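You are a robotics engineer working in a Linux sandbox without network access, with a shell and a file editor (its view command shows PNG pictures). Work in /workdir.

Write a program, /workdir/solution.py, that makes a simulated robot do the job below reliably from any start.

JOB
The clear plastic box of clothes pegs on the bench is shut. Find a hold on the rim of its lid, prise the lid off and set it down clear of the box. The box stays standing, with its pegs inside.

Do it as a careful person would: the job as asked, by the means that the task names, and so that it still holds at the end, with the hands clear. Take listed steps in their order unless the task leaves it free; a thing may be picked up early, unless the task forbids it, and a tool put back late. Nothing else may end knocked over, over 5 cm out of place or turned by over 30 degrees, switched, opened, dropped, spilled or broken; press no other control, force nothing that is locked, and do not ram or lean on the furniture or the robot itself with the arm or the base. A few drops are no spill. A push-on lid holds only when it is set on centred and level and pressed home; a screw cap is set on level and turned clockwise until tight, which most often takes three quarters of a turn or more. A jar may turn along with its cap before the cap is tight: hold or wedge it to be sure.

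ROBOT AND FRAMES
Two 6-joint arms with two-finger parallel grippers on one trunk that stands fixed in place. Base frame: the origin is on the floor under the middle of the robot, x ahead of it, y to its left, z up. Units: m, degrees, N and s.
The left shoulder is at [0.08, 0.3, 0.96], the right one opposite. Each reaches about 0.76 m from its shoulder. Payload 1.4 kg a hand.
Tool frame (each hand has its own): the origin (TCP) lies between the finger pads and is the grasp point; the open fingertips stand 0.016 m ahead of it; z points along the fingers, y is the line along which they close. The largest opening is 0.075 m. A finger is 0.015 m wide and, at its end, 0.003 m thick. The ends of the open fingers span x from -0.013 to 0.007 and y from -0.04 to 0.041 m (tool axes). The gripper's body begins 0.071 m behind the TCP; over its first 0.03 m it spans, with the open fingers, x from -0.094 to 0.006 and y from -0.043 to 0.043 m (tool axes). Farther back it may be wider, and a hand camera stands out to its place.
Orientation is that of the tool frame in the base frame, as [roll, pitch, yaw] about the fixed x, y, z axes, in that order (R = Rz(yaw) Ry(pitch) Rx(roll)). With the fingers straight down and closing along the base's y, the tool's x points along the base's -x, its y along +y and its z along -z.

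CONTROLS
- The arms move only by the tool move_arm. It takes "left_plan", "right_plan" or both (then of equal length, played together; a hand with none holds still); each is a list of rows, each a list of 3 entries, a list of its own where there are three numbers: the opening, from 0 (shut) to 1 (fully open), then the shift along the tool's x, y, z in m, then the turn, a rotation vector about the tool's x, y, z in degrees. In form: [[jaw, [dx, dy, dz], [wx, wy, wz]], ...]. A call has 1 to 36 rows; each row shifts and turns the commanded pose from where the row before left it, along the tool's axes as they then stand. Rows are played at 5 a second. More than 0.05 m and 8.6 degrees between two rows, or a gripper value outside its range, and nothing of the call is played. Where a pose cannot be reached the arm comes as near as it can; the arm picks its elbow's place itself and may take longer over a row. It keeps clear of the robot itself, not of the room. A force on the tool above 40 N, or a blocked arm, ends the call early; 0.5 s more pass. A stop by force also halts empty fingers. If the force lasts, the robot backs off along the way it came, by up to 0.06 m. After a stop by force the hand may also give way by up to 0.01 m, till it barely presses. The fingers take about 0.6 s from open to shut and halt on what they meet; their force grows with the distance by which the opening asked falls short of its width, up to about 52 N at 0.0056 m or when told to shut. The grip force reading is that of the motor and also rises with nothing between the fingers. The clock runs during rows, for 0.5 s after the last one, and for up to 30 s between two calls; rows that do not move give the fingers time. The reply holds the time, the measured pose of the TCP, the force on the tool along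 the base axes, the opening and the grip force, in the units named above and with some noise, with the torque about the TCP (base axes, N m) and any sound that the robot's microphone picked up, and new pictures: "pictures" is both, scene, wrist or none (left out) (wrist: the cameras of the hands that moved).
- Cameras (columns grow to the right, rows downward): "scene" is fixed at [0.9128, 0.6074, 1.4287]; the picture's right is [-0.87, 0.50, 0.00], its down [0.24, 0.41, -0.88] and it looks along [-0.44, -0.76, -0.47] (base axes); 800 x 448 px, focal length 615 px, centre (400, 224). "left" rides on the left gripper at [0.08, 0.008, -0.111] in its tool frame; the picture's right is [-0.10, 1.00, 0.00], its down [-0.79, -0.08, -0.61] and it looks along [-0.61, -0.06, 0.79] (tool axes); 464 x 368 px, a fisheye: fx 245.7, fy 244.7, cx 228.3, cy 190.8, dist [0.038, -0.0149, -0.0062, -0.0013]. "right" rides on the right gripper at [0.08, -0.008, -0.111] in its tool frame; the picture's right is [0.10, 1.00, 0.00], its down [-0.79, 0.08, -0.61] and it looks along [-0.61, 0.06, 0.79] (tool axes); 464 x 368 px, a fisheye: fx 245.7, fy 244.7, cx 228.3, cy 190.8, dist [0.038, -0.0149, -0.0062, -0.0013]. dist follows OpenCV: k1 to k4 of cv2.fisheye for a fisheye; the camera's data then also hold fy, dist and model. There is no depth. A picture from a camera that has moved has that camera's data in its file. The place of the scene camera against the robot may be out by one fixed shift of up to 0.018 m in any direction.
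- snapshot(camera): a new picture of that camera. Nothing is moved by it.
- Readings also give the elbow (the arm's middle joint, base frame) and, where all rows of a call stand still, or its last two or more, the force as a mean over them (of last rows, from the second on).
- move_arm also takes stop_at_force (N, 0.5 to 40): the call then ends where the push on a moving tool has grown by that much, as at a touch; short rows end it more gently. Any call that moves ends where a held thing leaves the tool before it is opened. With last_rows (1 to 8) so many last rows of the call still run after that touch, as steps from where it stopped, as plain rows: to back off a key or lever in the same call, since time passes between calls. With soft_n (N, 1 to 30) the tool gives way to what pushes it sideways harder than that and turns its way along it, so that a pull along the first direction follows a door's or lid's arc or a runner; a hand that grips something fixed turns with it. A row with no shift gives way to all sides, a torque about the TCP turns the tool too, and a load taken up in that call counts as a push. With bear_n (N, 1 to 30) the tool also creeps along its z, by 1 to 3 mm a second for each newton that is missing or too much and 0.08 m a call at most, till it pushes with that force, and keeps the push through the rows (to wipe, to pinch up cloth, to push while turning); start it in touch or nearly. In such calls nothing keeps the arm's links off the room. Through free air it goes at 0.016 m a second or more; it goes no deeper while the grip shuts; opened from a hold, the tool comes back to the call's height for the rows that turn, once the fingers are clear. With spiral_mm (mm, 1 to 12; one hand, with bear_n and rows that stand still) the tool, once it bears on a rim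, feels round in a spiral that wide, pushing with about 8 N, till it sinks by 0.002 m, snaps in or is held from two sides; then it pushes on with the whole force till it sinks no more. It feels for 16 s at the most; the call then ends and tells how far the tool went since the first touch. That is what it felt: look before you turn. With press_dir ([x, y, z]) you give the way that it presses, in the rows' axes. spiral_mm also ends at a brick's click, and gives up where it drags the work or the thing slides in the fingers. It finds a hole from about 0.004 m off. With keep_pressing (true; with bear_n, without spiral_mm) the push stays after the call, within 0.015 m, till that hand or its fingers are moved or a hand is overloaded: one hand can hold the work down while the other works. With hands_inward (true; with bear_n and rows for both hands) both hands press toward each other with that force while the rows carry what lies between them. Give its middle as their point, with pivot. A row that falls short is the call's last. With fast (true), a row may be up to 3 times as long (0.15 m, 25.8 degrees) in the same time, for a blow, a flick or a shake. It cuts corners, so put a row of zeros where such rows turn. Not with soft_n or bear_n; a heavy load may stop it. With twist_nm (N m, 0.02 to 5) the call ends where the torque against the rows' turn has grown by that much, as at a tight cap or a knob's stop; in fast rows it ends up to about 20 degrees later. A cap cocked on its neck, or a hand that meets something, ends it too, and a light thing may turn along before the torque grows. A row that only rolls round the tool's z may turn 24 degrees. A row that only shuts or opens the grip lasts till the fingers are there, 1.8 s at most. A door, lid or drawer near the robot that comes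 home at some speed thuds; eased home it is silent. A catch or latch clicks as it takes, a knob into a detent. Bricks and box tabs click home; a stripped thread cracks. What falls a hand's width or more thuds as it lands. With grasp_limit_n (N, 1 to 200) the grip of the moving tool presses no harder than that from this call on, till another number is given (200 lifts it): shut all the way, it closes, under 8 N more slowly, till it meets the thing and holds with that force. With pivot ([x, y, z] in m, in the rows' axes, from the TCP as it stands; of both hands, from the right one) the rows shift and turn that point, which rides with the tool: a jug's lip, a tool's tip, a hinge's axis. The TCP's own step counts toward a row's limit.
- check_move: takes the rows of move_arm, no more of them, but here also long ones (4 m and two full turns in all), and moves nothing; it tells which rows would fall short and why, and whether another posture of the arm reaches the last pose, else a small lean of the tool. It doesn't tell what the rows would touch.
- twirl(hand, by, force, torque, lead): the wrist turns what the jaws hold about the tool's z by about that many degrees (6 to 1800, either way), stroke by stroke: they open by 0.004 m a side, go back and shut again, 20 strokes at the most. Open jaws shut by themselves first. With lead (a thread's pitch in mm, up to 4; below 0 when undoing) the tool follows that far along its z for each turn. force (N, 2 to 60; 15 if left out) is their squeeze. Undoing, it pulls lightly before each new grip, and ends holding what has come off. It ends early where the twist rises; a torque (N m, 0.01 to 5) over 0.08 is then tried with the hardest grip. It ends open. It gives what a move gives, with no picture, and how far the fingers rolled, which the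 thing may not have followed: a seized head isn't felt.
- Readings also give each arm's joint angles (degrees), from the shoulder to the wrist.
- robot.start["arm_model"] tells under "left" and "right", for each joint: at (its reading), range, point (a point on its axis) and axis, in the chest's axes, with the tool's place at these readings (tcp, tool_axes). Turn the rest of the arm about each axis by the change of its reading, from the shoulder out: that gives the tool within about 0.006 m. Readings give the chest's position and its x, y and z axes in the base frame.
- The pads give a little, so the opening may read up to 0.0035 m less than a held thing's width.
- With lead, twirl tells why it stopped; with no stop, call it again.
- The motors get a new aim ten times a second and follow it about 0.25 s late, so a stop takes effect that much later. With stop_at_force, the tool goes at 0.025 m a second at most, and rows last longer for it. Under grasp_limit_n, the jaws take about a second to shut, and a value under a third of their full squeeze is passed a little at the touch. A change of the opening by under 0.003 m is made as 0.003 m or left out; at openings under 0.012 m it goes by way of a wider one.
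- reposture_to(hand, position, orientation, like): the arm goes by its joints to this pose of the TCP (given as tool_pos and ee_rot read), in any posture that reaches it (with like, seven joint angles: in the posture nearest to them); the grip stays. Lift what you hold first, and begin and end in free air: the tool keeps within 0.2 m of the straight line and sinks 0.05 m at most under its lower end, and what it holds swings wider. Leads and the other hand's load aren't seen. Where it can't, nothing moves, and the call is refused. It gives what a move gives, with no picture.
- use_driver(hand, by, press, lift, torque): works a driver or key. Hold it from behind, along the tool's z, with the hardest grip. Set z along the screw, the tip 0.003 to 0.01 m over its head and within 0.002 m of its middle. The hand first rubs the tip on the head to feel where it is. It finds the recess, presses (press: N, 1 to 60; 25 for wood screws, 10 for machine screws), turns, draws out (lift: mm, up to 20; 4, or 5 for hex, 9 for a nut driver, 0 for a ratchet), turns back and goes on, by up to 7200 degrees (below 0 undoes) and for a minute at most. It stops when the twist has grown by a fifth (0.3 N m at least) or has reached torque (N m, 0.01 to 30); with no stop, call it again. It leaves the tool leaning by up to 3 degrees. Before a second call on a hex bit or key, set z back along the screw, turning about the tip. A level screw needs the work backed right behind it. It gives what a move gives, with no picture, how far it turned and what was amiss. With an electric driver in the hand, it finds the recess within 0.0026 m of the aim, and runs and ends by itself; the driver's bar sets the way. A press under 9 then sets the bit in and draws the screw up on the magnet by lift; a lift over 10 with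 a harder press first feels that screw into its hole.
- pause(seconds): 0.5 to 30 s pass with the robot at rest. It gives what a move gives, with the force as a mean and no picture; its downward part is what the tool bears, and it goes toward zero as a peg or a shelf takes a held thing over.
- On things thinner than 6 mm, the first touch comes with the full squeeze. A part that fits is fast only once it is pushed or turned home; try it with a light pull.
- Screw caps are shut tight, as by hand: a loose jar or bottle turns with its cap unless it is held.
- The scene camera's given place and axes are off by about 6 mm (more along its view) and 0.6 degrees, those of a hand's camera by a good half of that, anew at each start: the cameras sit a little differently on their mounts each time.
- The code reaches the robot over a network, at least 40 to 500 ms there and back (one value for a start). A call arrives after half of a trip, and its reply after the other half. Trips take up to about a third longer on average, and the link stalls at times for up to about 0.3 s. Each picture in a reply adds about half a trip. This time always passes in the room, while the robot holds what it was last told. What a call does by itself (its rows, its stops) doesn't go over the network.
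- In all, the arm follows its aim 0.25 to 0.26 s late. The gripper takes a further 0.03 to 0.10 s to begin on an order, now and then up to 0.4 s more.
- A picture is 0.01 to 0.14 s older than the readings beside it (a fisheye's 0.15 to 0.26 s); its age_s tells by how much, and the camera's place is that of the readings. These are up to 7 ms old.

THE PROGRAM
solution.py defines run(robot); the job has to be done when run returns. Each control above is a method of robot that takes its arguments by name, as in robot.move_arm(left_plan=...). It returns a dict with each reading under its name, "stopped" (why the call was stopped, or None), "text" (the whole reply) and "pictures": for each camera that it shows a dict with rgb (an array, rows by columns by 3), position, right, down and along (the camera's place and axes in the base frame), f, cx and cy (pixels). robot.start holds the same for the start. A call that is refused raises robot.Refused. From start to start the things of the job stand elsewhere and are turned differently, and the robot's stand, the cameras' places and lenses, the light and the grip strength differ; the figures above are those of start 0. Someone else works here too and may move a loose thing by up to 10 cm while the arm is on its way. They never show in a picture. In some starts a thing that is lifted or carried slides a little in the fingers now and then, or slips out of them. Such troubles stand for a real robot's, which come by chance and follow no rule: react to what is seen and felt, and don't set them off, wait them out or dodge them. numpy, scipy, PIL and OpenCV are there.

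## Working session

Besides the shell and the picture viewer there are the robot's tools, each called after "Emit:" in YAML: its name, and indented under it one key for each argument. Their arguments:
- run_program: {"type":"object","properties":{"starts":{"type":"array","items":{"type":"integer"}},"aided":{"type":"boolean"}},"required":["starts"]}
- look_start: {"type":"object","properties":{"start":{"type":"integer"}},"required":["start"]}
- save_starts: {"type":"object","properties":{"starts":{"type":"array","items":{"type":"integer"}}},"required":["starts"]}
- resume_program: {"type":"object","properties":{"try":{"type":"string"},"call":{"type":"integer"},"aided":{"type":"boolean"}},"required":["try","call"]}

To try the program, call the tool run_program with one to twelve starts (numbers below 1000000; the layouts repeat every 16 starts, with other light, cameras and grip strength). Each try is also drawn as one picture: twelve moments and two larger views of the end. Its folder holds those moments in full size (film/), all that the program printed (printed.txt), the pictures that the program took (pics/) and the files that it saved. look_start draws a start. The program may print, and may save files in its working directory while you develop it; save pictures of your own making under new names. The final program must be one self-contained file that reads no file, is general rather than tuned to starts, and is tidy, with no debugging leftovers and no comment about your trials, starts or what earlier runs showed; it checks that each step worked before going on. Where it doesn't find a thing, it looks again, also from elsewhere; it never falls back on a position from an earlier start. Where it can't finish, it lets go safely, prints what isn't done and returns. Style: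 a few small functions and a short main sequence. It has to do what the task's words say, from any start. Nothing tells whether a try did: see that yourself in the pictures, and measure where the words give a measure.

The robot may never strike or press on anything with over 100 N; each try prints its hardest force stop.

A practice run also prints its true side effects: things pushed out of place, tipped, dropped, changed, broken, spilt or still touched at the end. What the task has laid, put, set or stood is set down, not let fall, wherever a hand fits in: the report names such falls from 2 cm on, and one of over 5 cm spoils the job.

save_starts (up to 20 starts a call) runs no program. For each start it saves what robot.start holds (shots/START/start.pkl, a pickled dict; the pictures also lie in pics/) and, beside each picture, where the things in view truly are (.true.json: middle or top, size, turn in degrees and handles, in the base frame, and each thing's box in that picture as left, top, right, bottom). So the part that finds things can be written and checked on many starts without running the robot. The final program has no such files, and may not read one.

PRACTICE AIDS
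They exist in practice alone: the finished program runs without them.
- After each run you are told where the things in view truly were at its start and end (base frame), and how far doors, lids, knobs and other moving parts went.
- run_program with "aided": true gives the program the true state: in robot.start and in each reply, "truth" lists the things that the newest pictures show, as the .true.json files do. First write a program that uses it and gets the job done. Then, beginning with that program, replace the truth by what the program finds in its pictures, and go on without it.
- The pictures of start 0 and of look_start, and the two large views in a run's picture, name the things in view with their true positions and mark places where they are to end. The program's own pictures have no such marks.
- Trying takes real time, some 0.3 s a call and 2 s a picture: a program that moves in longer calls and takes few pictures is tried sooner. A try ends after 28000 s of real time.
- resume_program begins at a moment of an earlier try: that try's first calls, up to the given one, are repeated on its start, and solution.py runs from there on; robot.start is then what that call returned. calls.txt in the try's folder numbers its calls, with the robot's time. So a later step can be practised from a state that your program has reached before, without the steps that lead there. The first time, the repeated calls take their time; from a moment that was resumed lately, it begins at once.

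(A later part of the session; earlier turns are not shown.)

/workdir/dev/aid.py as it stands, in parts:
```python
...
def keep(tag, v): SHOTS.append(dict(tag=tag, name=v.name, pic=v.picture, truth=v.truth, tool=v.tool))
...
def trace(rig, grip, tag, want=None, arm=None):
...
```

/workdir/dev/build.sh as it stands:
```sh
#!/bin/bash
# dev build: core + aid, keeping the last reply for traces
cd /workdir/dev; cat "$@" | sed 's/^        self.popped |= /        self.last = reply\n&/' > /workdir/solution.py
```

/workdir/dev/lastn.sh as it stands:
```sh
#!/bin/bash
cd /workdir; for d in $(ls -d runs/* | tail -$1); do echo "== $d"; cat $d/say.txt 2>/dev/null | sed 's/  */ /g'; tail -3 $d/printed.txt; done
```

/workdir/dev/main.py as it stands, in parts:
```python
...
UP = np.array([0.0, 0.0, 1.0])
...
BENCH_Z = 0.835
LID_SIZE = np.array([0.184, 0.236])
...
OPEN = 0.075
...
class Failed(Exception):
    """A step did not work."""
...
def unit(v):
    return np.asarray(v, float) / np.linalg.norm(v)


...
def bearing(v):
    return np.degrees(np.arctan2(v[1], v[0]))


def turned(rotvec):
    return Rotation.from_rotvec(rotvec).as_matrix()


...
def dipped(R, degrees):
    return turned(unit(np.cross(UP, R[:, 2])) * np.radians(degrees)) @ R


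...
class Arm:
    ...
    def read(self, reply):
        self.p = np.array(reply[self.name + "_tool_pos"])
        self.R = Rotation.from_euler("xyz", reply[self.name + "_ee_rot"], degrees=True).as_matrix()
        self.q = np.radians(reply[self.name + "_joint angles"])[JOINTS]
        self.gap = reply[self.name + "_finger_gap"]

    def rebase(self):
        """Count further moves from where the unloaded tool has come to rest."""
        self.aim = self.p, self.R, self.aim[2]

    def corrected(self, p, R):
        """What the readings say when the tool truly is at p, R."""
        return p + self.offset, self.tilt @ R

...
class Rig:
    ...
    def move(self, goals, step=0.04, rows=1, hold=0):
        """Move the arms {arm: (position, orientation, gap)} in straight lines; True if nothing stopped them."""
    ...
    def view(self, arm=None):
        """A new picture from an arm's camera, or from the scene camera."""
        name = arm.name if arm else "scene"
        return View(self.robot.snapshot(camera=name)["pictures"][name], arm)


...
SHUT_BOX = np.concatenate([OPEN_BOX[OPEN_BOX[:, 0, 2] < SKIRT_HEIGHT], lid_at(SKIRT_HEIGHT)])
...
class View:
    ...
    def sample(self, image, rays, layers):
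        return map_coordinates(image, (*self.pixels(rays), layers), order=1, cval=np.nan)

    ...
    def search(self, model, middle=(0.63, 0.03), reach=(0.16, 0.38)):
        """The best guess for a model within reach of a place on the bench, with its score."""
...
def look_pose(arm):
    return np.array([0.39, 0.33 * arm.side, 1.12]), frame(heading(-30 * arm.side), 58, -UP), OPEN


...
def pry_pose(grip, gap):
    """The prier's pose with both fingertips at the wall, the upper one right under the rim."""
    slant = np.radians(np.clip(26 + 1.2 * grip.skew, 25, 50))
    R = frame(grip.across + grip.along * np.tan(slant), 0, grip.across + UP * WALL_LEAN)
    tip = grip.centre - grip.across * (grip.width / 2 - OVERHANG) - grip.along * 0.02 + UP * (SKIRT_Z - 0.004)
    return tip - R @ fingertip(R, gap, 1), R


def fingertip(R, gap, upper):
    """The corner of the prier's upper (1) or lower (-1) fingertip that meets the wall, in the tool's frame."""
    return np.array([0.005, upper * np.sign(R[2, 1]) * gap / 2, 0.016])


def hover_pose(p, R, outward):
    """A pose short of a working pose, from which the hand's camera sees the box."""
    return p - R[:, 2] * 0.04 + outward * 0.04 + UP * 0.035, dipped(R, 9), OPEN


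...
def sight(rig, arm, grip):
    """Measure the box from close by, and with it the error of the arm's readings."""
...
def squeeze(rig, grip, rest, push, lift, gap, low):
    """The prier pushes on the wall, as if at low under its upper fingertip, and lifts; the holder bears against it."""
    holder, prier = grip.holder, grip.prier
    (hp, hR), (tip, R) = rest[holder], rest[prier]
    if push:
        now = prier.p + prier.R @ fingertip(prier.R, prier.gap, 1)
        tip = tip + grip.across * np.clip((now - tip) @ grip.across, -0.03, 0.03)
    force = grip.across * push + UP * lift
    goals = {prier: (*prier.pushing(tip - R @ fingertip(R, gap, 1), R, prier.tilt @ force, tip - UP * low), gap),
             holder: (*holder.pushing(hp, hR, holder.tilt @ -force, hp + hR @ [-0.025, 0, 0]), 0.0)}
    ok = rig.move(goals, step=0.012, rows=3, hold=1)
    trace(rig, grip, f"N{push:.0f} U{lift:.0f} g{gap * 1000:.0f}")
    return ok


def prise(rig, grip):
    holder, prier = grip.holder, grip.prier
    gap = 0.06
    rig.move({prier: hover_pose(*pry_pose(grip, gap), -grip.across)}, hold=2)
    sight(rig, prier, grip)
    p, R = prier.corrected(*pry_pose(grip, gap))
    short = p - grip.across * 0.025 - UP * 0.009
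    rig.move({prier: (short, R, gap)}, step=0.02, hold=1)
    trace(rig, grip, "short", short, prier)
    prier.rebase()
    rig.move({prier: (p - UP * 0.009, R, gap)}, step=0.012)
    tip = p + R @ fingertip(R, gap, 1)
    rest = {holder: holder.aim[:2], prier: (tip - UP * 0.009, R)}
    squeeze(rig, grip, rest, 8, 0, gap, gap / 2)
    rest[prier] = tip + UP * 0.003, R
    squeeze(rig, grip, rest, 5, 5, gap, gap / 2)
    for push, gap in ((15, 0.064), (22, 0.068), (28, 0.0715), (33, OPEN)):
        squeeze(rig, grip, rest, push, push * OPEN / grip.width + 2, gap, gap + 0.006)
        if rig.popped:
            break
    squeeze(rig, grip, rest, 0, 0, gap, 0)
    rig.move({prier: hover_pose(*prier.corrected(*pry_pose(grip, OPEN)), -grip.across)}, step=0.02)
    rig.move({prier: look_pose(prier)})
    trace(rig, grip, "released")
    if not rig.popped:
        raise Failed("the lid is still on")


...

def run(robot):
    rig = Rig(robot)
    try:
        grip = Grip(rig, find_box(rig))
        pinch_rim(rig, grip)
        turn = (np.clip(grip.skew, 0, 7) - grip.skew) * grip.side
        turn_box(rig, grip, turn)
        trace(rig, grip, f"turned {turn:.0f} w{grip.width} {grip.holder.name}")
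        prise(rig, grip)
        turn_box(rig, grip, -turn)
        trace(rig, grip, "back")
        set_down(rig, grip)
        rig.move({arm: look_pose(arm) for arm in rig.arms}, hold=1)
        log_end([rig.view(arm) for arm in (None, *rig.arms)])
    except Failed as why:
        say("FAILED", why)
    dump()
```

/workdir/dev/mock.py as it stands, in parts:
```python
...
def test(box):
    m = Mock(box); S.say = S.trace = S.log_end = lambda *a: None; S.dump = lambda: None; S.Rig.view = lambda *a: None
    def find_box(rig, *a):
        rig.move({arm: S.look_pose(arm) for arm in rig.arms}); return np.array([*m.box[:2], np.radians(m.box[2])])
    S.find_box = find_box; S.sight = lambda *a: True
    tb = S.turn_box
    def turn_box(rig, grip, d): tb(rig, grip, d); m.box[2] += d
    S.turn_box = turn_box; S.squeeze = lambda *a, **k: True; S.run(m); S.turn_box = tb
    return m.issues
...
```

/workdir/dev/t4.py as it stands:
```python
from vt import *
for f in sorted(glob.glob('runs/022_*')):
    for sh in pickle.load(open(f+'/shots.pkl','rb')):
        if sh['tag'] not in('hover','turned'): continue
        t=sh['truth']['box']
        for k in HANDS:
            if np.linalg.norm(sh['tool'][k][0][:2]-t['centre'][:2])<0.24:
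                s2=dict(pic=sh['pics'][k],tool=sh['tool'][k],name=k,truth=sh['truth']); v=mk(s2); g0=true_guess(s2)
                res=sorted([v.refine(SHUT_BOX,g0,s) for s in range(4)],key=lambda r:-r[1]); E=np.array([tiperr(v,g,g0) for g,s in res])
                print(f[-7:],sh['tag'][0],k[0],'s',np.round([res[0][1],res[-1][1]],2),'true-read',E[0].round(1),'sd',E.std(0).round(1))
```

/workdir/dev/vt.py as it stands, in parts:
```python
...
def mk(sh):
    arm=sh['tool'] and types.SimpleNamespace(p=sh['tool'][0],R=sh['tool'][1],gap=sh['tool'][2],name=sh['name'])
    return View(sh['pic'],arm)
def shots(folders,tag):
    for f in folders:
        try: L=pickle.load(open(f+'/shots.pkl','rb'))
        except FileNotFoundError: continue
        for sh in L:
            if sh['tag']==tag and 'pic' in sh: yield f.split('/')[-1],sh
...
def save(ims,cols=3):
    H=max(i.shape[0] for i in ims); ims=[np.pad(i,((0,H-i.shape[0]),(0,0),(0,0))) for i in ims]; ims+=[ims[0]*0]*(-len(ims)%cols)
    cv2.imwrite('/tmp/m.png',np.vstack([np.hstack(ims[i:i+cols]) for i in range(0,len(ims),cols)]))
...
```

```bash
cd /workdir; python3 dev/t4.py
python3 - <<'EOF'
s=open('dev/main.py').read()
a=s.index('def prise(rig, grip):'); b=s.index('def run(robot):')
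s=s[:a]+'''def hook_rim(rig, grip, gap):
    """Set the prier's fingertips on the wall and slide them up to the rim; gives where both hands rest."""
    holder, prier = grip.holder, grip.prier
    p, R = prier.corrected(*pry_pose(grip, gap))
    below = UP * 0.011
    rig.move({prier: (p - below - grip.across * 0.025, R, gap)}, step=0.02, hold=1)
    trace(rig, grip, "short", p - below - grip.across * 0.025, prier)
    prier.rebase()
    rig.move({prier: (p - below, R, gap)}, step=0.012)
    tip = p + R @ fingertip(R, gap, 1)
    rest = {holder: holder.aim[:2], prier: (tip - below, R)}
    squeeze(rig, grip, rest, 7, 0, gap, gap / 2)
    rest[prier] = tip + UP * 0.006, R
    for lift in (5, 7, 9):
        squeeze(rig, grip, rest, 5, lift, gap, gap / 2)
        if upper_tip(prier)[2] > tip[2] + 0.002:
            break
    return rest


def prise(rig, grip):
    prier = grip.prier
    gap = 0.059
    rig.move({prier: hover_pose(*pry_pose(grip, gap), -grip.across)}, hold=2)
    sight(rig, prier, grip)
    rest = hook_rim(rig, grip, gap)
    for push, gap in ((13, 0.0645), (19, 0.068), (26, 0.0715), (33, OPEN)):
        squeeze(rig, grip, rest, push, push * OPEN / grip.width + 3, gap, gap + 0.015)
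        if rig.popped:
            break
    squeeze(rig, grip, rest, 0, 0, gap, 0)
    rig.move({prier: hover_pose(*prier.corrected(*pry_pose(grip, OPEN)), -grip.across)}, step=0.02)
    rig.move({prier: look_pose(prier)})
    trace(rig, grip, "released")
    if not rig.popped:
        raise Failed("the lid is still on")


def set_down(rig, grip):
    arm = grip.holder
    p, R = arm.p, arm.R
    arm.rebase()
    rig.move({arm: (p + UP * 0.075, R, 0.0)}, step=0.012)
    trace(rig, grip, "lifted", p + UP * 0.075)
    keep("lifted", rig.view(arm))
    spot = np.array([0.63, grip.centre[1] + grip.side * 0.28, 0.0])
    turn = turned(UP * np.radians(bearing(spot - [0, 0.3 * grip.side, 0]) - 10 * grip.side - bearing(R[:, 2])))
    p, R = spot + turn @ (p - grip.centre), turn @ R
    rig.move({arm: (p + UP * 0.075, R, 0.0)}, step=0.025)
    trace(rig, grip, "carried")
    low = np.array([p[0], p[1], BENCH_Z + 0.042 + arm.offset[2]])
    rig.move({arm: (low, dipped(R, 13), 0.0)}, step=0.015, hold=1)
    trace(rig, grip, "low", low)
    rig.move({arm: (low + UP * 0.003, dipped(R, 20), OPEN)}, rows=5)
    trace(rig, grip, "open")
    rig.move({arm: (arm.aim[0] - unit(R[:, 2] * [1, 1, 0]) * 0.05, arm.aim[1], OPEN)}, step=0.008)


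'''+s[b:]
s=s.replace('''        now = prier.p + prier.R @ fingertip(prier.R, prier.gap, 1)
        tip = tip + grip.across * np.clip((now - tip) @ grip.across, -0.03, 0.03)''','''        tip = tip + grip.across * np.clip((upper_tip(prier) - tip) @ grip.across, -0.03, 0.03)''')
s=s.replace('''def hover_pose(''','''def upper_tip(arm):
    return arm.p + arm.R @ fingertip(arm.R, arm.gap, 1)


def hover_pose(''')
s=s.replace("outward * 0.04 + UP * 0.035, dipped(R, 9)","outward * 0.04 + UP * 0.045, dipped(R, 11)")
open('dev/main.py','w').write(s)
EOF
dev/build.sh main.py aid.py; sed -i 's/S.say = S.trace = S.log_end/S.keep = S.say = S.trace = S.log_end/' dev/mock.py; python3 dev/mock.py | grep -v '\[\]$'
```

```text
_start0 h l s [0.82 0.82] true-read [-19.3   5.8  30.9  -0.8  -3.7   0.6] sd [0. 0. 0. 0. 0. 0.]
start14 h r s [0.81 0.8 ] true-read [  6.1  -2.4 -17.7   1.1   5.4   2.8] sd [1.2 0.5 0.1 0.1 0.1 1.5]
start14 t l s [0.56 0.56] true-read [ 6.2  4.8 -8.6 -2.2  5.8  2.2] sd [0. 0. 0. 0. 0. 0.]
start14 t r s [0.63 0.61] true-read [  1.8  -1.5 -14.9   0.7  -2.4  -5. ] sd [0.6 0.6 0.4 0.6 1.1 0.4]
_start2 h r s [0.81 0.79] true-read [-6.7  0.3  8.2 -0.2 -2.  -3.9] sd [1.2 0.3 0.  0.  0.1 0.5]
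_start2 t l s [0.49 0.48] true-read [-3.1 -2.9 -4.5  2.5 -3.4 -0.3] sd [1.  0.2 0.2 0.4 0.1 0.1]
_start2 t r s [0.68 0.68] true-read [-7.   7.8  4.   0.5 -2.3 -2.2] sd [0. 0. 0. 0. 0. 0.]
_start4 h l s [0.76 0.75] true-read [-8.1  3.7  6.5  1.6 -1.7  0.6] sd [0.1 0.  0.  0.  0.  0.2]
_start4 t l s [0.65 0.64] true-read [-7.1  5.6  4.9  0.2 -1.2 -0.6] sd [0.3 0.4 0.3 0.1 0.3 1.1]
_start4 t r s [0.55 0.55] true-read [-0.4  3.7  2.6 -0.7  3.3 -0.4] sd [2.1 0.3 0.3 0.2 0.1 0.2]
_start5 h r s [0.66 0.65] true-read [ 3.3 -6.  -9.6 -4.  -0.3  4.1] sd [0.2 0.1 0.1 0.1 0.  0.1]
_start5 t l s [0.51 0.51] true-read [-8.3 -5.2 -0.4  0.4 -1.9  1.9] sd [0.1 0.  0.  0.  0.  0. ]
_start5 t r s [0.64 0.64] true-read [  1.7   0.8 -11.1  -3.6  -1.6  -0.1] sd [0. 0. 0. 0. 0. 0.]
_start7 h l s [0.78 0.78] true-read [-12.4   5.2   1.9  -0.5  -0.2   5.9] sd [0. 0. 0. 0. 0. 0.]
_start7 t l s [0.67 0.66] true-read [-6.1 -2.8 -0.6 -1.3  1.2 -0.2] sd [0.8 0.9 0.2 0.  0.1 0.6]
_start7 t r s [0.58 0.58] true-read [-8.1 -2.8  7.2 -2.3 -0.2  0.6] sd [0.4 0.1 0.  0.  0.1 0. ]
```

Emit:
run_program:
  starts: [0,2,9,12,13]
  aided: true

```text
start 0: the program ran to its end; ended at 63 s after 44 calls; force stops 0; side effects: none; picture: runs/027_start0/film.png
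truly, at the start (base frame, m): storage box middle [0.609, -0.072, 0.897], turned 122.0 degrees; peg jaw middle [0.591, -0.144, 0.844], turned to -0.0 degrees (shut 0.0, open 14.0); clothes peg middle [0.591, -0.137, 0.844], turned -145.0 degrees; peg jaw middle [0.583, -0.12, 0.844], turned to -0.0 degrees (shut 0.0, open 14.0); clothes peg middle [0.584, -0.113, 0.844], turned -147.0 degrees; peg jaw middle [0.568, -0.101, 0.844], turned to -0.0 degrees (shut 0.0, open 14.0); clothes peg middle [0.569, -0.094, 0.844], turned -149.0 degrees; peg jaw middle [0.552, -0.082, 0.844], turned to -0.0 degrees (shut 0.0, open 14.0); clothes peg middle [0.554, -0.075, 0.844], turned -151.0 degrees; peg jaw middle [0.545, -0.059, 0.844], turned to -0.0 degrees (shut 0.0, open 14.0); clothes peg middle [0.546, -0.052, 0.844], turned -153.0 degrees; storage box lid middle [0.609, -0.072, 0.96], turned 122.0 degrees; peg jaw middle [0.674, -0.092, 0.844], turned to -0.0 degrees (shut 0.0, open 14.0); peg jaw middle [0.659, -0.074, 0.844], turned to -0.0 degrees (shut 0.0, open 14.0); clothes peg middle [0.675, -0.086, 0.844], turned -152.0 degrees; clothes peg middle [0.66, -0.067, 0.844], turned -145.0 degrees
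truly, at the end (base frame, m): storage box middle [0.611, -0.072, 0.897], turned 109.0 degrees; peg jaw middle [0.577, -0.138, 0.844], turned to -0.0 degrees (shut 0.0, open 14.0); clothes peg middle [0.579, -0.131, 0.844], turned -158.0 degrees; storage box lid middle [0.624, 0.22, 0.842], turned 128.0 degrees; peg jaw middle [0.575, -0.113, 0.844], turned to -0.0 degrees (shut 0.0, open 14.0); clothes peg middle [0.578, -0.106, 0.844], turned -160.0 degrees; peg jaw middle [0.564, -0.091, 0.844], turned to -0.0 degrees (shut 0.0, open 14.0); clothes peg middle [0.567, -0.084, 0.844], turned -162.0 degrees; peg jaw middle [0.553, -0.068, 0.844], turned to -0.0 degrees (shut 0.0, open 14.0); clothes peg middle [0.556, -0.062, 0.844], turned -164.0 degrees; peg jaw middle [0.551, -0.043, 0.844], turned to -0.0 degrees (shut 0.0, open 14.0); clothes peg middle [0.554, -0.037, 0.844], turned -166.0 degrees; peg jaw middle [0.67, -0.106, 0.844], turned to -0.0 degrees (shut 0.0, open 14.0)
truly, parts that move: peg jaw turns from 0 (shut) to 14 (open) degrees: -0 at the start, -0 to -0 on the way, -0 at the end; peg jaw turns from 0 (shut) to 14 (open) degrees: -0 at the start, -0 to -0 on the way, -0 at the end; peg jaw turns from 0 (shut) to 14 (open) degrees: -0 at the start, -0 to -0 on the way, -0 at the end; peg jaw turns from 0 (shut) to 14 (open) degrees: -0 at the start, -0 to -0 on the way, -0 at the end; peg jaw turns from 0 (shut) to 14 (open) degrees: -0 at the start, -0 to -0 on the way, -0 at the end; peg jaw turns from 0 (shut) to 14 (open) degrees: -0 at the start, -0 to -0 on the way, -0 at the end; peg jaw turns from 0 (shut) to 14 (open) degrees: -0 at the start, -0 to -0 on the way, -0 at the end; peg jaw turns from 0 (shut) to 14 (open) degrees: -0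 at the start, -0 to -0 on the way, -0 at the end

start 2: the program ran to its end; ended at 64 s after 42 calls; force stops 0; side effects: none; picture: runs/027_start2/film.png
truly, at the start (base frame, m): storage box middle [0.59, 0.149, 0.897], turned 104.0 degrees; clothes peg middle [0.537, 0.188, 0.844], turned -171.0 degrees; peg jaw middle [0.533, 0.181, 0.844], turned to -0.0 degrees (shut 0.0, open 14.0); clothes peg middle [0.536, 0.163, 0.844], turned -169.0 degrees; peg jaw middle [0.533, 0.157, 0.844], turned to -0.0 degrees (shut 0.0, open 14.0); clothes peg middle [0.545, 0.14, 0.844], turned -167.0 degrees; peg jaw middle [0.542, 0.134, 0.844], turned to -0.0 degrees (shut 0.0, open 14.0); clothes peg middle [0.554, 0.118, 0.844], turned -165.0 degrees; clothes peg middle [0.623, 0.209, 0.844], turned -169.0 degrees; peg jaw middle [0.551, 0.111, 0.844], turned to -0.0 degrees (shut 0.0, open 14.0); peg jaw middle [0.619, 0.203, 0.844], turned to -0.0 degrees (shut 0.0, open 14.0); storage box lid middle [0.59, 0.149, 0.96], turned 104.0 degrees; clothes peg middle [0.553, 0.093, 0.844], turned -163.0 degrees; clothes peg middle [0.632, 0.186, 0.844], turned -167.0 degrees; peg jaw middle [0.628, 0.18, 0.844], turned to -0.0 degrees (shut 0.0, open 14.0); peg jaw middle [0.551, 0.086, 0.844], turned to -0.0 degrees (shut 0.0, open 14.0)
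truly, at the end (base frame, m): storage box middle [0.59, 0.142, 0.897], turned 103.0 degrees; clothes peg middle [0.537, 0.183, 0.844], turned -172.0 degrees; peg jaw middle [0.533, 0.177, 0.844], turned to -0.0 degrees (shut 0.0, open 14.0); clothes peg middle [0.537, 0.157, 0.844], turned -170.0 degrees; peg jaw middle [0.533, 0.151, 0.844], turned to -0.0 degrees (shut 0.0, open 14.0); storage box lid middle [0.618, 0.428, 0.842], turned 146.0 degrees; clothes peg middle [0.545, 0.134, 0.844], turned -168.0 degrees; peg jaw middle [0.542, 0.128, 0.844], turned to -0.0 degrees (shut 0.0, open 14.0); clothes peg middle [0.624, 0.203, 0.844], turned -170.0 degrees; peg jaw middle [0.621, 0.197, 0.844], turned to -0.0 degrees (shut 0.0, open 14.0); clothes peg middle [0.553, 0.112, 0.844], turned -166.0 degrees; peg jaw middle [0.55, 0.105, 0.844], turned to -0.0 degrees (shut 0.0, open 14.0); clothes peg middle [0.633, 0.179, 0.844], turned -168.0 degrees; peg jaw middle [0.629, 0.173, 0.844], turned to -0.0 degrees (shut 0.0, open 14.0); clothes peg middle [0.553, 0.087, 0.844], turned -164.0 degrees; clothes peg middle [0.632, 0.154, 0.844], turned -165.0 degrees
truly, parts that move: peg jaw turns from 0 (shut) to 14 (open) degrees: -0 at the start, -0 to -0 on the way, -0 at the end; peg jaw turns from 0 (shut) to 14 (open) degrees: -0 at the start, -0 to -0 on the way, -0 at the end; peg jaw turns from 0 (shut) to 14 (open) degrees: -0 at the start, -0 to -0 on the way, -0 at the end; peg jaw turns from 0 (shut) to 14 (open) degrees: -0 at the start, -0 to -0 on the way, -0 at the end; peg jaw turns from 0 (shut) to 14 (open) degrees: -0 at the start, -0 to -0 on the way, -0 at the end; peg jaw turns from 0 (shut) to 14 (open) degrees: -0 at the start, -0 to -0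 on the way, -0 at the end; peg jaw turns from 0 (shut) to 14 (open) degrees: -0 at the start, -0 to -0 on the way, -0 at the end; peg jaw turns from 0 (shut) to 14 (open) degrees: -0 at the start, -0 to -0 on the way, -0 at the end

start 9: the program ran to its end; ended at 66 s after 44 calls; force stops 0; side effects: none; picture: runs/027_start9/film.png
truly, at the start (base frame, m): storage box middle [0.583, 0.19, 0.897], turned -33.0 degrees; peg jaw middle [0.516, 0.181, 0.844], turned to -0.0 degrees (shut 0.0, open 14.0); clothes peg middle [0.517, 0.174, 0.844], turned 53.0 degrees; peg jaw middle [0.569, 0.263, 0.844], turned to -0.0 degrees (shut 0.0, open 14.0); clothes peg middle [0.572, 0.256, 0.844], turned 60.0 degrees; peg jaw middle [0.537, 0.17, 0.844], turned to -0.0 degrees (shut 0.0, open 14.0); clothes peg middle [0.539, 0.164, 0.844], turned 60.0 degrees; peg jaw middle [0.586, 0.245, 0.844], turned to -0.0 degrees (shut 0.0, open 14.0); clothes peg middle [0.588, 0.238, 0.844], turned 58.0 degrees; peg jaw middle [0.559, 0.16, 0.844], turned to -0.0 degrees (shut 0.0, open 14.0); clothes peg middle [0.561, 0.153, 0.844], turned 58.0 degrees; peg jaw middle [0.608, 0.234, 0.844], turned to -0.0 degrees (shut 0.0, open 14.0); storage box lid middle [0.583, 0.19, 0.96], turned -33.0 degrees; clothes peg middle [0.61, 0.227, 0.844], turned 56.0 degrees; peg jaw middle [0.576, 0.142, 0.844], turned to -0.0 degrees (shut 0.0, open 14.0); peg jaw middle [0.63, 0.223, 0.844], turned to -0.0 degrees (shut 0.0, open 14.0)
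truly, at the end (base frame, m): storage box middle [0.576, 0.177, 0.897], turned -44.0 degrees; peg jaw middle [0.506, 0.181, 0.844], turned to -0.0 degrees (shut 0.0, open 14.0); clothes peg middle [0.507, 0.174, 0.844], turned 43.0 degrees; peg jaw middle [0.575, 0.251, 0.844], turned to -0.0 degrees (shut 0.0, open 14.0); clothes peg middle [0.576, 0.244, 0.844], turned 49.0 degrees; peg jaw middle [0.525, 0.166, 0.844], turned to -0.0 degrees (shut 0.0, open 14.0); clothes peg middle [0.527, 0.159, 0.844], turned 50.0 degrees; peg jaw middle [0.589, 0.23, 0.844], turned to -0.0 degrees (shut 0.0, open 14.0); clothes peg middle [0.59, 0.223, 0.844], turned 47.0 degrees; peg jaw middle [0.545, 0.151, 0.844], turned to -0.0 degrees (shut 0.0, open 14.0); clothes peg middle [0.546, 0.144, 0.844], turned 48.0 degrees; peg jaw middle [0.609, 0.215, 0.844], turned to -0.0 degrees (shut 0.0, open 14.0); clothes peg middle [0.609, 0.208, 0.844], turned 45.0 degrees; storage box lid middle [0.619, 0.458, 0.842], turned -35.0 degrees; peg jaw middle [0.558, 0.13, 0.844], turned to -0.0 degrees (shut 0.0, open 14.0); clothes peg middle [0.559, 0.123, 0.844], turned 46.0 degrees
truly, parts that move: peg jaw turns from 0 (shut) to 14 (open) degrees: -0 at the start, -0 to -0 on the way, -0 at the end; peg jaw turns from 0 (shut) to 14 (open) degrees: -0 at the start, -0 to -0 on the way, -0 at the end; peg jaw turns from 0 (shut) to 14 (open) degrees: -0 at the start, -0 to -0 on the way, -0 at the end; peg jaw turns from 0 (shut) to 14 (open) degrees: -0 at the start, -0 to -0 on the way, -0 at the end; peg jaw turns from 0 (shut) to 14 (open) degrees: -0 at the start, -0 to -0 on the way, -0 at the end; peg jaw turns from 0 (shut) to 14 (open) degrees: -0 at the start, -0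 to -0 on the way, -0 at the end; peg jaw turns from 0 (shut) to 14 (open) degrees: -0 at the start, -0 to -0 on the way, -0 at the end; peg jaw turns from 0 (shut) to 14 (open) degrees: -0 at the start, -0 to -0 on the way, -0 at the end

start 12: the program ran to its end; ended at 61 s after 42 calls; force stops 0; side effects: none; picture: runs/027_start12/film.png
truly, at the start (base frame, m): storage box middle [0.593, 0.051, 0.897], turned -151.0 degrees; clothes peg middle [0.547, 0.081, 0.844], turned -61.0 degrees; peg jaw middle [0.553, 0.08, 0.844], turned to -0.0 degrees (shut 0.0, open 14.0); clothes peg middle [0.527, 0.067, 0.844], turned -64.0 degrees; peg jaw middle [0.533, 0.065, 0.844], turned to -0.0 degrees (shut 0.0, open 14.0); clothes peg middle [0.57, 0.088, 0.844], turned -59.0 degrees; peg jaw middle [0.577, 0.087, 0.844], turned to -0.0 degrees (shut 0.0, open 14.0); clothes peg middle [0.59, 0.102, 0.844], turned -57.0 degrees; peg jaw middle [0.597, 0.101, 0.844], turned to -0.0 degrees (shut 0.0, open 14.0); clothes peg middle [0.61, 0.116, 0.844], turned -64.0 degrees; peg jaw middle [0.617, 0.115, 0.844], turned to -0.0 degrees (shut 0.0, open 14.0); storage box lid middle [0.593, 0.051, 0.96], turned -151.0 degrees; clothes peg middle [0.57, -0.011, 0.844], turned -66.0 degrees; peg jaw middle [0.577, -0.013, 0.844], turned to -0.0 degrees (shut 0.0, open 14.0); clothes peg middle [0.594, -0.004, 0.844], turned -64.0 degrees; peg jaw middle [0.601, -0.006, 0.844], turned to -0.0 degrees (shut 0.0, open 14.0)
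truly, at the end (base frame, m): storage box middle [0.59, 0.045, 0.897], turned -156.0 degrees; storage box lid middle [0.631, 0.324, 0.849], turned -130.0 degrees; clothes peg middle [0.545, 0.079, 0.844], turned -67.0 degrees; clothes peg middle [0.524, 0.066, 0.844], turned -69.0 degrees; peg jaw middle [0.531, 0.064, 0.844], turned to -0.0 degrees (shut 0.0, open 14.0); peg jaw middle [0.552, 0.076, 0.844], turned to -0.0 degrees (shut 0.0, open 14.0); clothes peg middle [0.57, 0.083, 0.844], turned -65.0 degrees; peg jaw middle [0.577, 0.081, 0.844], turned to -0.0 degrees (shut 0.0, open 14.0); clothes peg middle [0.591, 0.095, 0.844], turned -63.0 degrees; peg jaw middle [0.598, 0.094, 0.844], turned to -0.0 degrees (shut 0.0, open 14.0); clothes peg middle [0.612, 0.108, 0.844], turned -70.0 degrees; peg jaw middle [0.619, 0.106, 0.844], turned to -0.0 degrees (shut 0.0, open 14.0); clothes peg middle [0.56, -0.016, 0.844], turned -71.0 degrees; peg jaw middle [0.567, -0.018, 0.844], turned to -0.0 degrees (shut 0.0, open 14.0)
truly, parts that move: peg jaw turns from 0 (shut) to 14 (open) degrees: -0 at the start, -0 to -0 on the way, -0 at the end; peg jaw turns from 0 (shut) to 14 (open) degrees: -0 at the start, -0 to -0 on the way, -0 at the end; peg jaw turns from 0 (shut) to 14 (open) degrees: -0 at the start, -0 to -0 on the way, -0 at the end; peg jaw turns from 0 (shut) to 14 (open) degrees: -0 at the start, -0 to -0 on the way, -0 at the end; peg jaw turns from 0 (shut) to 14 (open) degrees: -0 at the start, -0 to -0 on the way, -0 at the end; peg jaw turns from 0 (shut) to 14 (open) degrees: -0 at the start, -0 to -0 on the way, -0 at the end; peg jaw turns from 0 (shut) to 14 (open) degrees: -0 at the start, -0 to -0 on the way, -0 at the end; peg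 jaw turns from 0 (shut) to 14 (open) degrees: -0 at the start, -0 to -0 on the way, -0 at the end

start 13: the program ran to its end; ended at 56 s after 42 calls; force stops 0; side effects: none; picture: runs/027_start13/film.png
truly, at the start (base frame, m): storage box middle [0.597, 0.148, 0.897], turned 178.0 degrees; clothes peg middle [0.549, 0.196, 0.844], turned -95.0 degrees; peg jaw middle [0.554, 0.191, 0.844], turned to -0.0 degrees (shut 0.0, open 14.0); clothes peg middle [0.573, 0.198, 0.844], turned -93.0 degrees; peg jaw middle [0.578, 0.193, 0.844], turned to -0.0 degrees (shut 0.0, open 14.0); clothes peg middle [0.597, 0.191, 0.844], turned -91.0 degrees; peg jaw middle [0.602, 0.187, 0.844], turned to -0.0 degrees (shut 0.0, open 14.0); clothes peg middle [0.545, 0.108, 0.844], turned -97.0 degrees; clothes peg middle [0.621, 0.193, 0.844], turned -89.0 degrees; peg jaw middle [0.55, 0.102, 0.844], turned to -0.0 degrees (shut 0.0, open 14.0); peg jaw middle [0.627, 0.189, 0.844], turned to -0.0 degrees (shut 0.0, open 14.0); storage box lid middle [0.597, 0.148, 0.96], turned 178.0 degrees; clothes peg middle [0.569, 0.1, 0.844], turned -95.0 degrees; clothes peg middle [0.645, 0.195, 0.844], turned -96.0 degrees; peg jaw middle [0.574, 0.095, 0.844], turned to -0.0 degrees (shut 0.0, open 14.0); peg jaw middle [0.65, 0.19, 0.844], turned to -0.0 degrees (shut 0.0, open 14.0)
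truly, at the end (base frame, m): storage box middle [0.6, 0.141, 0.897], turned -179.0 degrees; clothes peg middle [0.548, 0.187, 0.844], turned -92.0 degrees; peg jaw middle [0.553, 0.182, 0.844], turned to -0.0 degrees (shut 0.0, open 14.0); clothes peg middle [0.572, 0.19, 0.844], turned -89.0 degrees; peg jaw middle [0.578, 0.186, 0.844], turned to -0.0 degrees (shut 0.0, open 14.0); clothes peg middle [0.597, 0.184, 0.844], turned -87.0 degrees; peg jaw middle [0.602, 0.18, 0.844], turned to -0.0 degrees (shut 0.0, open 14.0); clothes peg middle [0.621, 0.188, 0.844], turned -85.0 degrees; peg jaw middle [0.626, 0.184, 0.844], turned to -0.0 degrees (shut 0.0, open 14.0); clothes peg middle [0.55, 0.097, 0.844], turned -94.0 degrees; peg jaw middle [0.555, 0.092, 0.844], turned to -0.0 degrees (shut 0.0, open 14.0); clothes peg middle [0.645, 0.191, 0.844], turned -92.0 degrees; peg jaw middle [0.65, 0.187, 0.844], turned to -0.0 degrees (shut 0.0, open 14.0); clothes peg middle [0.574, 0.091, 0.844], turned -92.0 degrees; peg jaw middle [0.579, 0.087, 0.844], turned to -0.0 degrees (shut 0.0, open 14.0); clothes peg middle [0.598, 0.095, 0.844], turned -90.0 degrees
truly, parts that move: peg jaw turns from 0 (shut) to 14 (open) degrees: -0 at the start, -0 to -0 on the way, -0 at the end; peg jaw turns from 0 (shut) to 14 (open) degrees: -0 at the start, -0 to -0 on the way, -0 at the end; peg jaw turns from 0 (shut) to 14 (open) degrees: -0 at the start, -0 to -0 on the way, -0 at the end; peg jaw turns from 0 (shut) to 14 (open) degrees: -0 at the start, -0 to -0 on the way, -0 at the end; peg jaw turns from 0 (shut) to 14 (open) degrees: -0 at the start, -0 to -0 on the way, -0 at the end; peg jaw turns from 0 (shut) to 14 (open) degrees: -0 at the start, -0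 to -0 on the way, -0 at the end; peg jaw turns from 0 (shut) to 14 (open) degrees: -0 at the start, -0 to -0 on the way, -0 at the end; peg jaw turns from 0 (shut) to 14 (open) degrees: -0 at the start, -0 to -0 on the way, -0 at the end
```

```bash
cd /workdir; dev/lastn.sh 5
```

```text
== runs/027_start0
look box [609, -72, 897] 122 t0 lid [609, -72, 960] 122 t0 scene s0.82 e[12. -6.] -0.6 tilt[-0.7 0.5] dz4 | left s0.76 e[11. -3.] 2.4 tilt[-2.1 3.5] dz-10 | right s0.78 e[-2. 6.] 2.7 tilt[0.9 0.5] dz-8
sight left s0.79 e[18. -4.] -0.1 tilt[1. 3.9] dz-17
short gap 44.9 off [-3. -1. -3.] 
pinched gap 12.8 off [11. -6. 12.] box [615, -79, 897] 120 t0 lid [615, -79, 960] 120 t0 
turned -33 w0.184 left gap 12.8 box [609, -76, 902] 88 t2 lid [607, -77, 965] 88 t2 
sight right s0.71 e[-4. 2.] 1.1 tilt[ 0.6 -2.8] dz-11
short gap 12.8 off [-6. 3. -2.] 
N7 U0 g59 n-84 t-22 z938 lean 5.6 gap 58.9/0 F 6,2,-2 B 6,2 
N5 U5 g59 n-84 t-20 z946 lean 5.4 gap 59.2/1 F 5,-4,8 B 5,7 
N5 U7 g59 n-84 t-20 z949 lean 5.4 gap 58.9/0 F 6,0,7 B 4,8 
N5 U9 g59 n-84 t-20 z950 lean 5.6 gap 58.9/0 F 5,-3,12 B 5,10 
N13 U8 g64 n-82 t-21 z954 lean 6.0 gap 65.0/1 F 12,2,8 B 12,10 POP heard: pop
N0 U0 g64 n-86 t-19 z951 lean 5.8 gap 65.0/0 F -0,2,-1 B -1,2 POP 
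released gap 13.0 box [611, -72, 897] 87 t0 lid [610, -72, 966] 88 t3 
back gap 13.0 box [611, -72, 897] 109 t0 lid [605, -64, 966] 119 t3 
lifted gap 13.0 off [ -2. 2. -26.] box [611, -72, 897] 109 t0 lid [605, -62, 1006] 119 t1 
carried gap 13.0 box [611, -72, 897] 109 t0 lid [627, 218, 1015] 127 t1 
low gap 13.0 off [-6. 0. 7.] box [611, -72, 897] 109 t0 lid [626, 219, 863] 127 t10 
open gap 74.8 box [611, -72, 897] 109 t0 lid [625, 220, 845] 127 t2 
== runs/027_start12
look box [593, 51, 897] -151 t0 lid [593, 51, 960] -151 t0 scene s0.44 e[17. 9.] 5.7 tilt[0.2 0.4] dz2 | left s0.76 e[ 1. -0.] 1.4 tilt[ 0.9 -3.7] dz-4 | right s0.68 e[13. -2.] -0.4 tilt[ 0.9 -1.3] dz-3
sight left s0.85 e[-8. 2.] 0.0 tilt[-1.8 -3.3] dz11
short gap 45.0 off [-2. -1. -6.] 
pinched gap 13.0 off [ 6. -9. 1.] box [599, 43, 897] -152 t0 lid [599, 43, 960] -152 t0 
turned -17 w0.236 left gap 13.0 box [589, 50, 898] -169 t1 lid [589, 50, 961] -169 t1 
sight right s0.64 e[-4. 3.] -0.9 tilt[1.5 0.5] dz2
short gap 13.0 off [-4. -1. 1.] 
N7 U0 g59 n-113 t-21 z938 lean 5.5 gap 59.0/0 F 8,0,-0 B 6,1 
N5 U5 g59 n-114 t-18 z944 lean 5.7 gap 59.4/1 F 6,-3,7 B 6,5 
N5 U7 g59 n-114 t-18 z952 lean 5.6 gap 59.4/2 F 5,-3,8 B 5,6 
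N13 U7 g64 n-111 t-19 z955 lean 5.7 gap 64.8/2 F 12,-3,8 B 13,6 
N19 U9 g68 n-108 t-21 z959 lean 6.0 gap 68.0/2 F 19,-2,9 B 17,7 POP heard: pop
N0 U0 g68 n-115 t-17 z953 lean 6.0 gap 67.7/0 F 1,4,-2 B 2,0 POP 
released gap 13.0 box [589, 54, 897] -169 t0 lid [589, 55, 962] -169 t1 
back gap 13.0 box [591, 42, 897] -157 t0 lid [591, 42, 961] -154 t0 
lifted gap 13.0 off [ -2. 4. -16.] box [590, 45, 897] -156 t0 lid [590, 47, 1015] -153 t3 
carried gap 13.0 box [590, 45, 897] -156 t0 lid [636, 324, 1031] -131 t1 
low gap 12.6 off [-2. 4. 20.] box [590, 45, 897] -156 t0 lid [638, 324, 886] -131 t9 
open gap 74.9 box [590, 45, 897] -156 t0 lid [631, 324, 849] -130 t3 
== runs/027_start13
look box [597, 148, 897] 178 t0 lid [597, 148, 960] 178 t0 scene s0.89 e[ 1. -1.] -0.9 tilt[ 0.5 -0.1] dz6 | left s0.85 e[-15. -13.] -1.6 tilt[ 2.4 -3.8] dz-10 | right s0.70 e[-2. 2.] -1.8 tilt[ 1.4 -0.8] dz-5
sight right s0.87 e[ -5. -10.] -0.6 tilt[ 1.5 -1.1] dz7
short gap 45.1 off [0. 2. 1.] 
pinched gap 12.8 off [ 2. 11. 0.] box [598, 149, 898] 177 t1 lid [598, 150, 961] 177 t1 
turned 11 w0.236 right gap 12.8 box [604, 137, 898] -173 t1 lid [604, 137, 961] -173 t1 
sight left s0.71 e[-11. -7.] -2.5 tilt[ 1.7 -4.6] dz-11
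short gap 12.8 off [-4. -1. -0.] 
N7 U0 g59 n-111 t-19 z937 lean 5.6 gap 58.7/0 F 6,0,-2 B 6,2 
N5 U5 g59 n-111 t-19 z946 lean 5.6 gap 59.2/1 F 6,-3,8 B 6,5 
N5 U7 g59 n-111 t-19 z954 lean 5.6 gap 59.4/2 F 6,-1,7 B 6,5 
N13 U7 g64 n-109 t-20 z955 lean 5.5 gap 63.1/0 F 12,1,7 B 13,7 
N19 U9 g68 n-106 t-21 z959 lean 6.2 gap 68.4/1 F 19,0,8 B 18,7 POP heard: pop
N0 U0 g68 n-113 t-18 z955 lean 6.0 gap 68.2/0 F 2,3,-1 B 3,0 POP 
released gap 13.0 box [604, 135, 897] -172 t0 lid [604, 135, 962] -172 t1 
back gap 13.0 box [600, 141, 897] -178 t0 lid [600, 141, 962] 178 t1 
lifted gap 13.0 off [ -3. -1. -16.] box [600, 141, 897] -179 t0 lid [598, 139, 1017] 178 t2 
carried gap 12.8 box [600, 141, 897] -179 t0 lid [639, -142, 1021] 147 t2 
low gap 13.0 off [-4. -0. 6.] box [600, 141, 897] -179 t0 lid [635, -145, 869] 146 t11 
open gap 74.8 box [600, 141, 897] -179 t0 lid [630, -146, 842] 146 t0 
== runs/027_start2
look box [590, 149, 897] 104 t0 lid [590, 149, 960] 104 t0 scene s0.58 e[-12. -6.] 0.8 tilt[ 0.4 -0.1] dz12 | left s0.76 e[18. 22.] 3.9 tilt[-5.2 1.5] dz-11 | right s0.67 e[ 4. 12.] 0.7 tilt[2.8 1.9] dz-5
sight left s0.83 e[5. 4.] -0.3 tilt[-5.2 3.7] dz-18
short gap 45.1 off [-2. 2. 1.] 
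pinched gap 12.8 off [ 5. -8. 2.] box [593, 140, 897] 102 t0 lid [593, 140, 960] 102 t0 
turned 4 w0.184 left gap 12.8 box [589, 145, 897] 104 t0 lid [589, 145, 960] 104 t0 
sight right s0.63 e[ -7. -13.] 1.1 tilt[1.9 1.6] dz3
short gap 12.8 off [-2. -0. -2.] 
N7 U0 g59 n-86 t-23 z937 lean 5.5 gap 58.7/0 F 7,-0,0 B 6,1 
N5 U5 g59 n-87 t-22 z940 lean 5.6 gap 59.4/2 F 6,-6,8 B 5,5 
N5 U7 g59 n-88 t-21 z946 lean 5.4 gap 59.0/0 F 5,-7,10 B 5,4 
N5 U9 g59 n-88 t-21 z947 lean 5.5 gap 59.0/0 F 5,-13,14 B 6,7 
N13 U8 g64 n-85 t-24 z951 lean 5.6 gap 65.1/1 F 12,-6,11 B 12,5 POP heard: pop
N0 U0 g64 n-89 t-21 z946 lean 5.6 gap 64.9/0 F 2,3,-0 B 1,0 POP 
released gap 12.8 box [588, 146, 897] 104 t0 lid [588, 146, 963] 105 t1 
back gap 12.8 box [590, 143, 897] 103 t0 lid [590, 143, 962] 102 t1 
lifted gap 12.8 off [ 0. -0. -13.] box [590, 142, 897] 103 t0 lid [590, 142, 1022] 102 t1 
carried gap 12.8 box [590, 142, 897] 103 t0 lid [622, 422, 1030] 144 t1 
low gap 12.8 off [ 2. -0. 6.] box [590, 142, 897] 103 t0 lid [624, 429, 868] 144 t11 
open gap 74.8 box [590, 142, 897] 103 t0 lid [619, 429, 843] 145 t1 
== runs/027_start9
look box [583, 190, 897] -33 t0 lid [583, 190, 960] -33 t0 scene s0.29 e[ 6. -31.] -13.9 tilt[ 0.8 -0.2] dz-7 | left s0.82 e[ 3. 13.] 2.0 tilt[-3.5 0.5] dz-3 | right s0.77 e[11. 6.] 1.5 tilt[1.4 2.7] dz-3
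sight left s0.82 e[ 2. -1.] -0.1 tilt[-2.5 0.1] dz-8
short gap 45.0 off [-3. 1. -3.] 
pinched gap 13.0 off [10. -4. 3.] box [591, 186, 897] -34 t0 lid [591, 186, 960] -34 t0 
turned -29 w0.184 left gap 12.7 box [588, 191, 898] -62 t1 lid [589, 190, 960] -62 t1 
sight right s0.71 e[-1. -2.] -2.0 tilt[1.6 3.3] dz-1
short gap 12.7 off [ -2. -10. 8.] right hand out of reach, approached as far as the arm can: row 5 (row 5: the arm is stretched; short by 0.011 m and 2.0 degrees)
N7 U0 g59 n-84 t-25 z947 lean 5.2 gap 58.8/0 F 8,-4,1 B 6,3 
N5 U5 g59 n-85 t-22 z953 lean 5.4 gap 59.3/1 F 5,2,5 B 6,5 
N13 U8 g64 n-85 t-24 z956 lean 5.6 gap 64.7/3 F 12,7,7 B 12,8 
N19 U11 g68 n-80 t-26 z963 lean 5.6 gap 65.5/0 F 18,-7,13 B 19,9 
N26 U14 g72 n-70 t-42 z972 lean 4.5 gap 72.3/5 F 27,6,13 B 26,12 POP heard: pop
N0 U0 g72 n-83 t-24 z959 lean 5.4 gap 71.5/0 F 1,-2,-1 B 1,3 POP 
released gap 13.0 box [580, 192, 897] -69 t0 lid [580, 192, 962] -68 t1 
back gap 13.0 box [576, 177, 897] -44 t0 lid [575, 178, 963] -41 t1 
lifted gap 13.0 off [ 0. 1. -13.] box [576, 177, 897] -44 t0 lid [575, 178, 1020] -41 t1 
carried gap 13.0 box [576, 177, 897] -44 t0 lid [620, 455, 1026] -35 t1 
low gap 13.0 off [1. 1. 6.] box [576, 177, 897] -44 t0 lid [621, 458, 867] -36 t11 
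open gap 74.6 box [576, 177, 897] -44 t0 lid [619, 458, 842] -35 t0 
```

```bash
cd /workdir
cat > dev/t5.py <<'EOF'
from vt import *
ims=[]
for f in sys.argv[1:]:
    for _,sh in shots([f],'look'):
        if sh['name']=='scene' and 0: continue
        v=mk(sh); g,s=v.search(SHUT_BOX)
        xs=np.arange(0.92,0.4,-.004); ys=np.arange(0.7,-0.7,-.004)
        P=np.stack(np.meshgrid(xs,ys,BENCH_Z+g[5],indexing='ij'),-1).reshape(-1,3)
        rays=(P-v.position)@turned([*g[3:5],0]).T@v.axes.T
        C=np.stack([v.sample(v.colour,rays,np.full(len(P),k)) for k in range(3)],-1).reshape(len(xs),len(ys),3)
        im=np.nan_to_num(np.clip((np.exp(C)-12)*1.3,0,255))[...,::-1].astype('uint8').copy()
        t=[x for _,x in shots([f],'end')][0]['truth'].get('lid') or [x for _,x in shots([f],'end')][1]['truth'].get('lid')
        if t:
            c=np.array([[1,1],[-1,1],[-1,-1],[1,-1]])*LID_SIZE/2; R=turned(UP*np.radians(t['yaw']))[:2,:2]; c=c@R.T+t['centre'][:2]
            cv2.polylines(im,[np.c_[(0.7-c[:,1])/.004,(0.92-c[:,0])/.004].astype(np.int32)],True,(0,255,255),1)
        ims.append(cv2.resize(im,None,fx=1.5,fy=1.5))
save(ims,3)
EOF
python3 dev/t5.py runs/027_start{0,12,13,9}
```

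```text
(no output)
```

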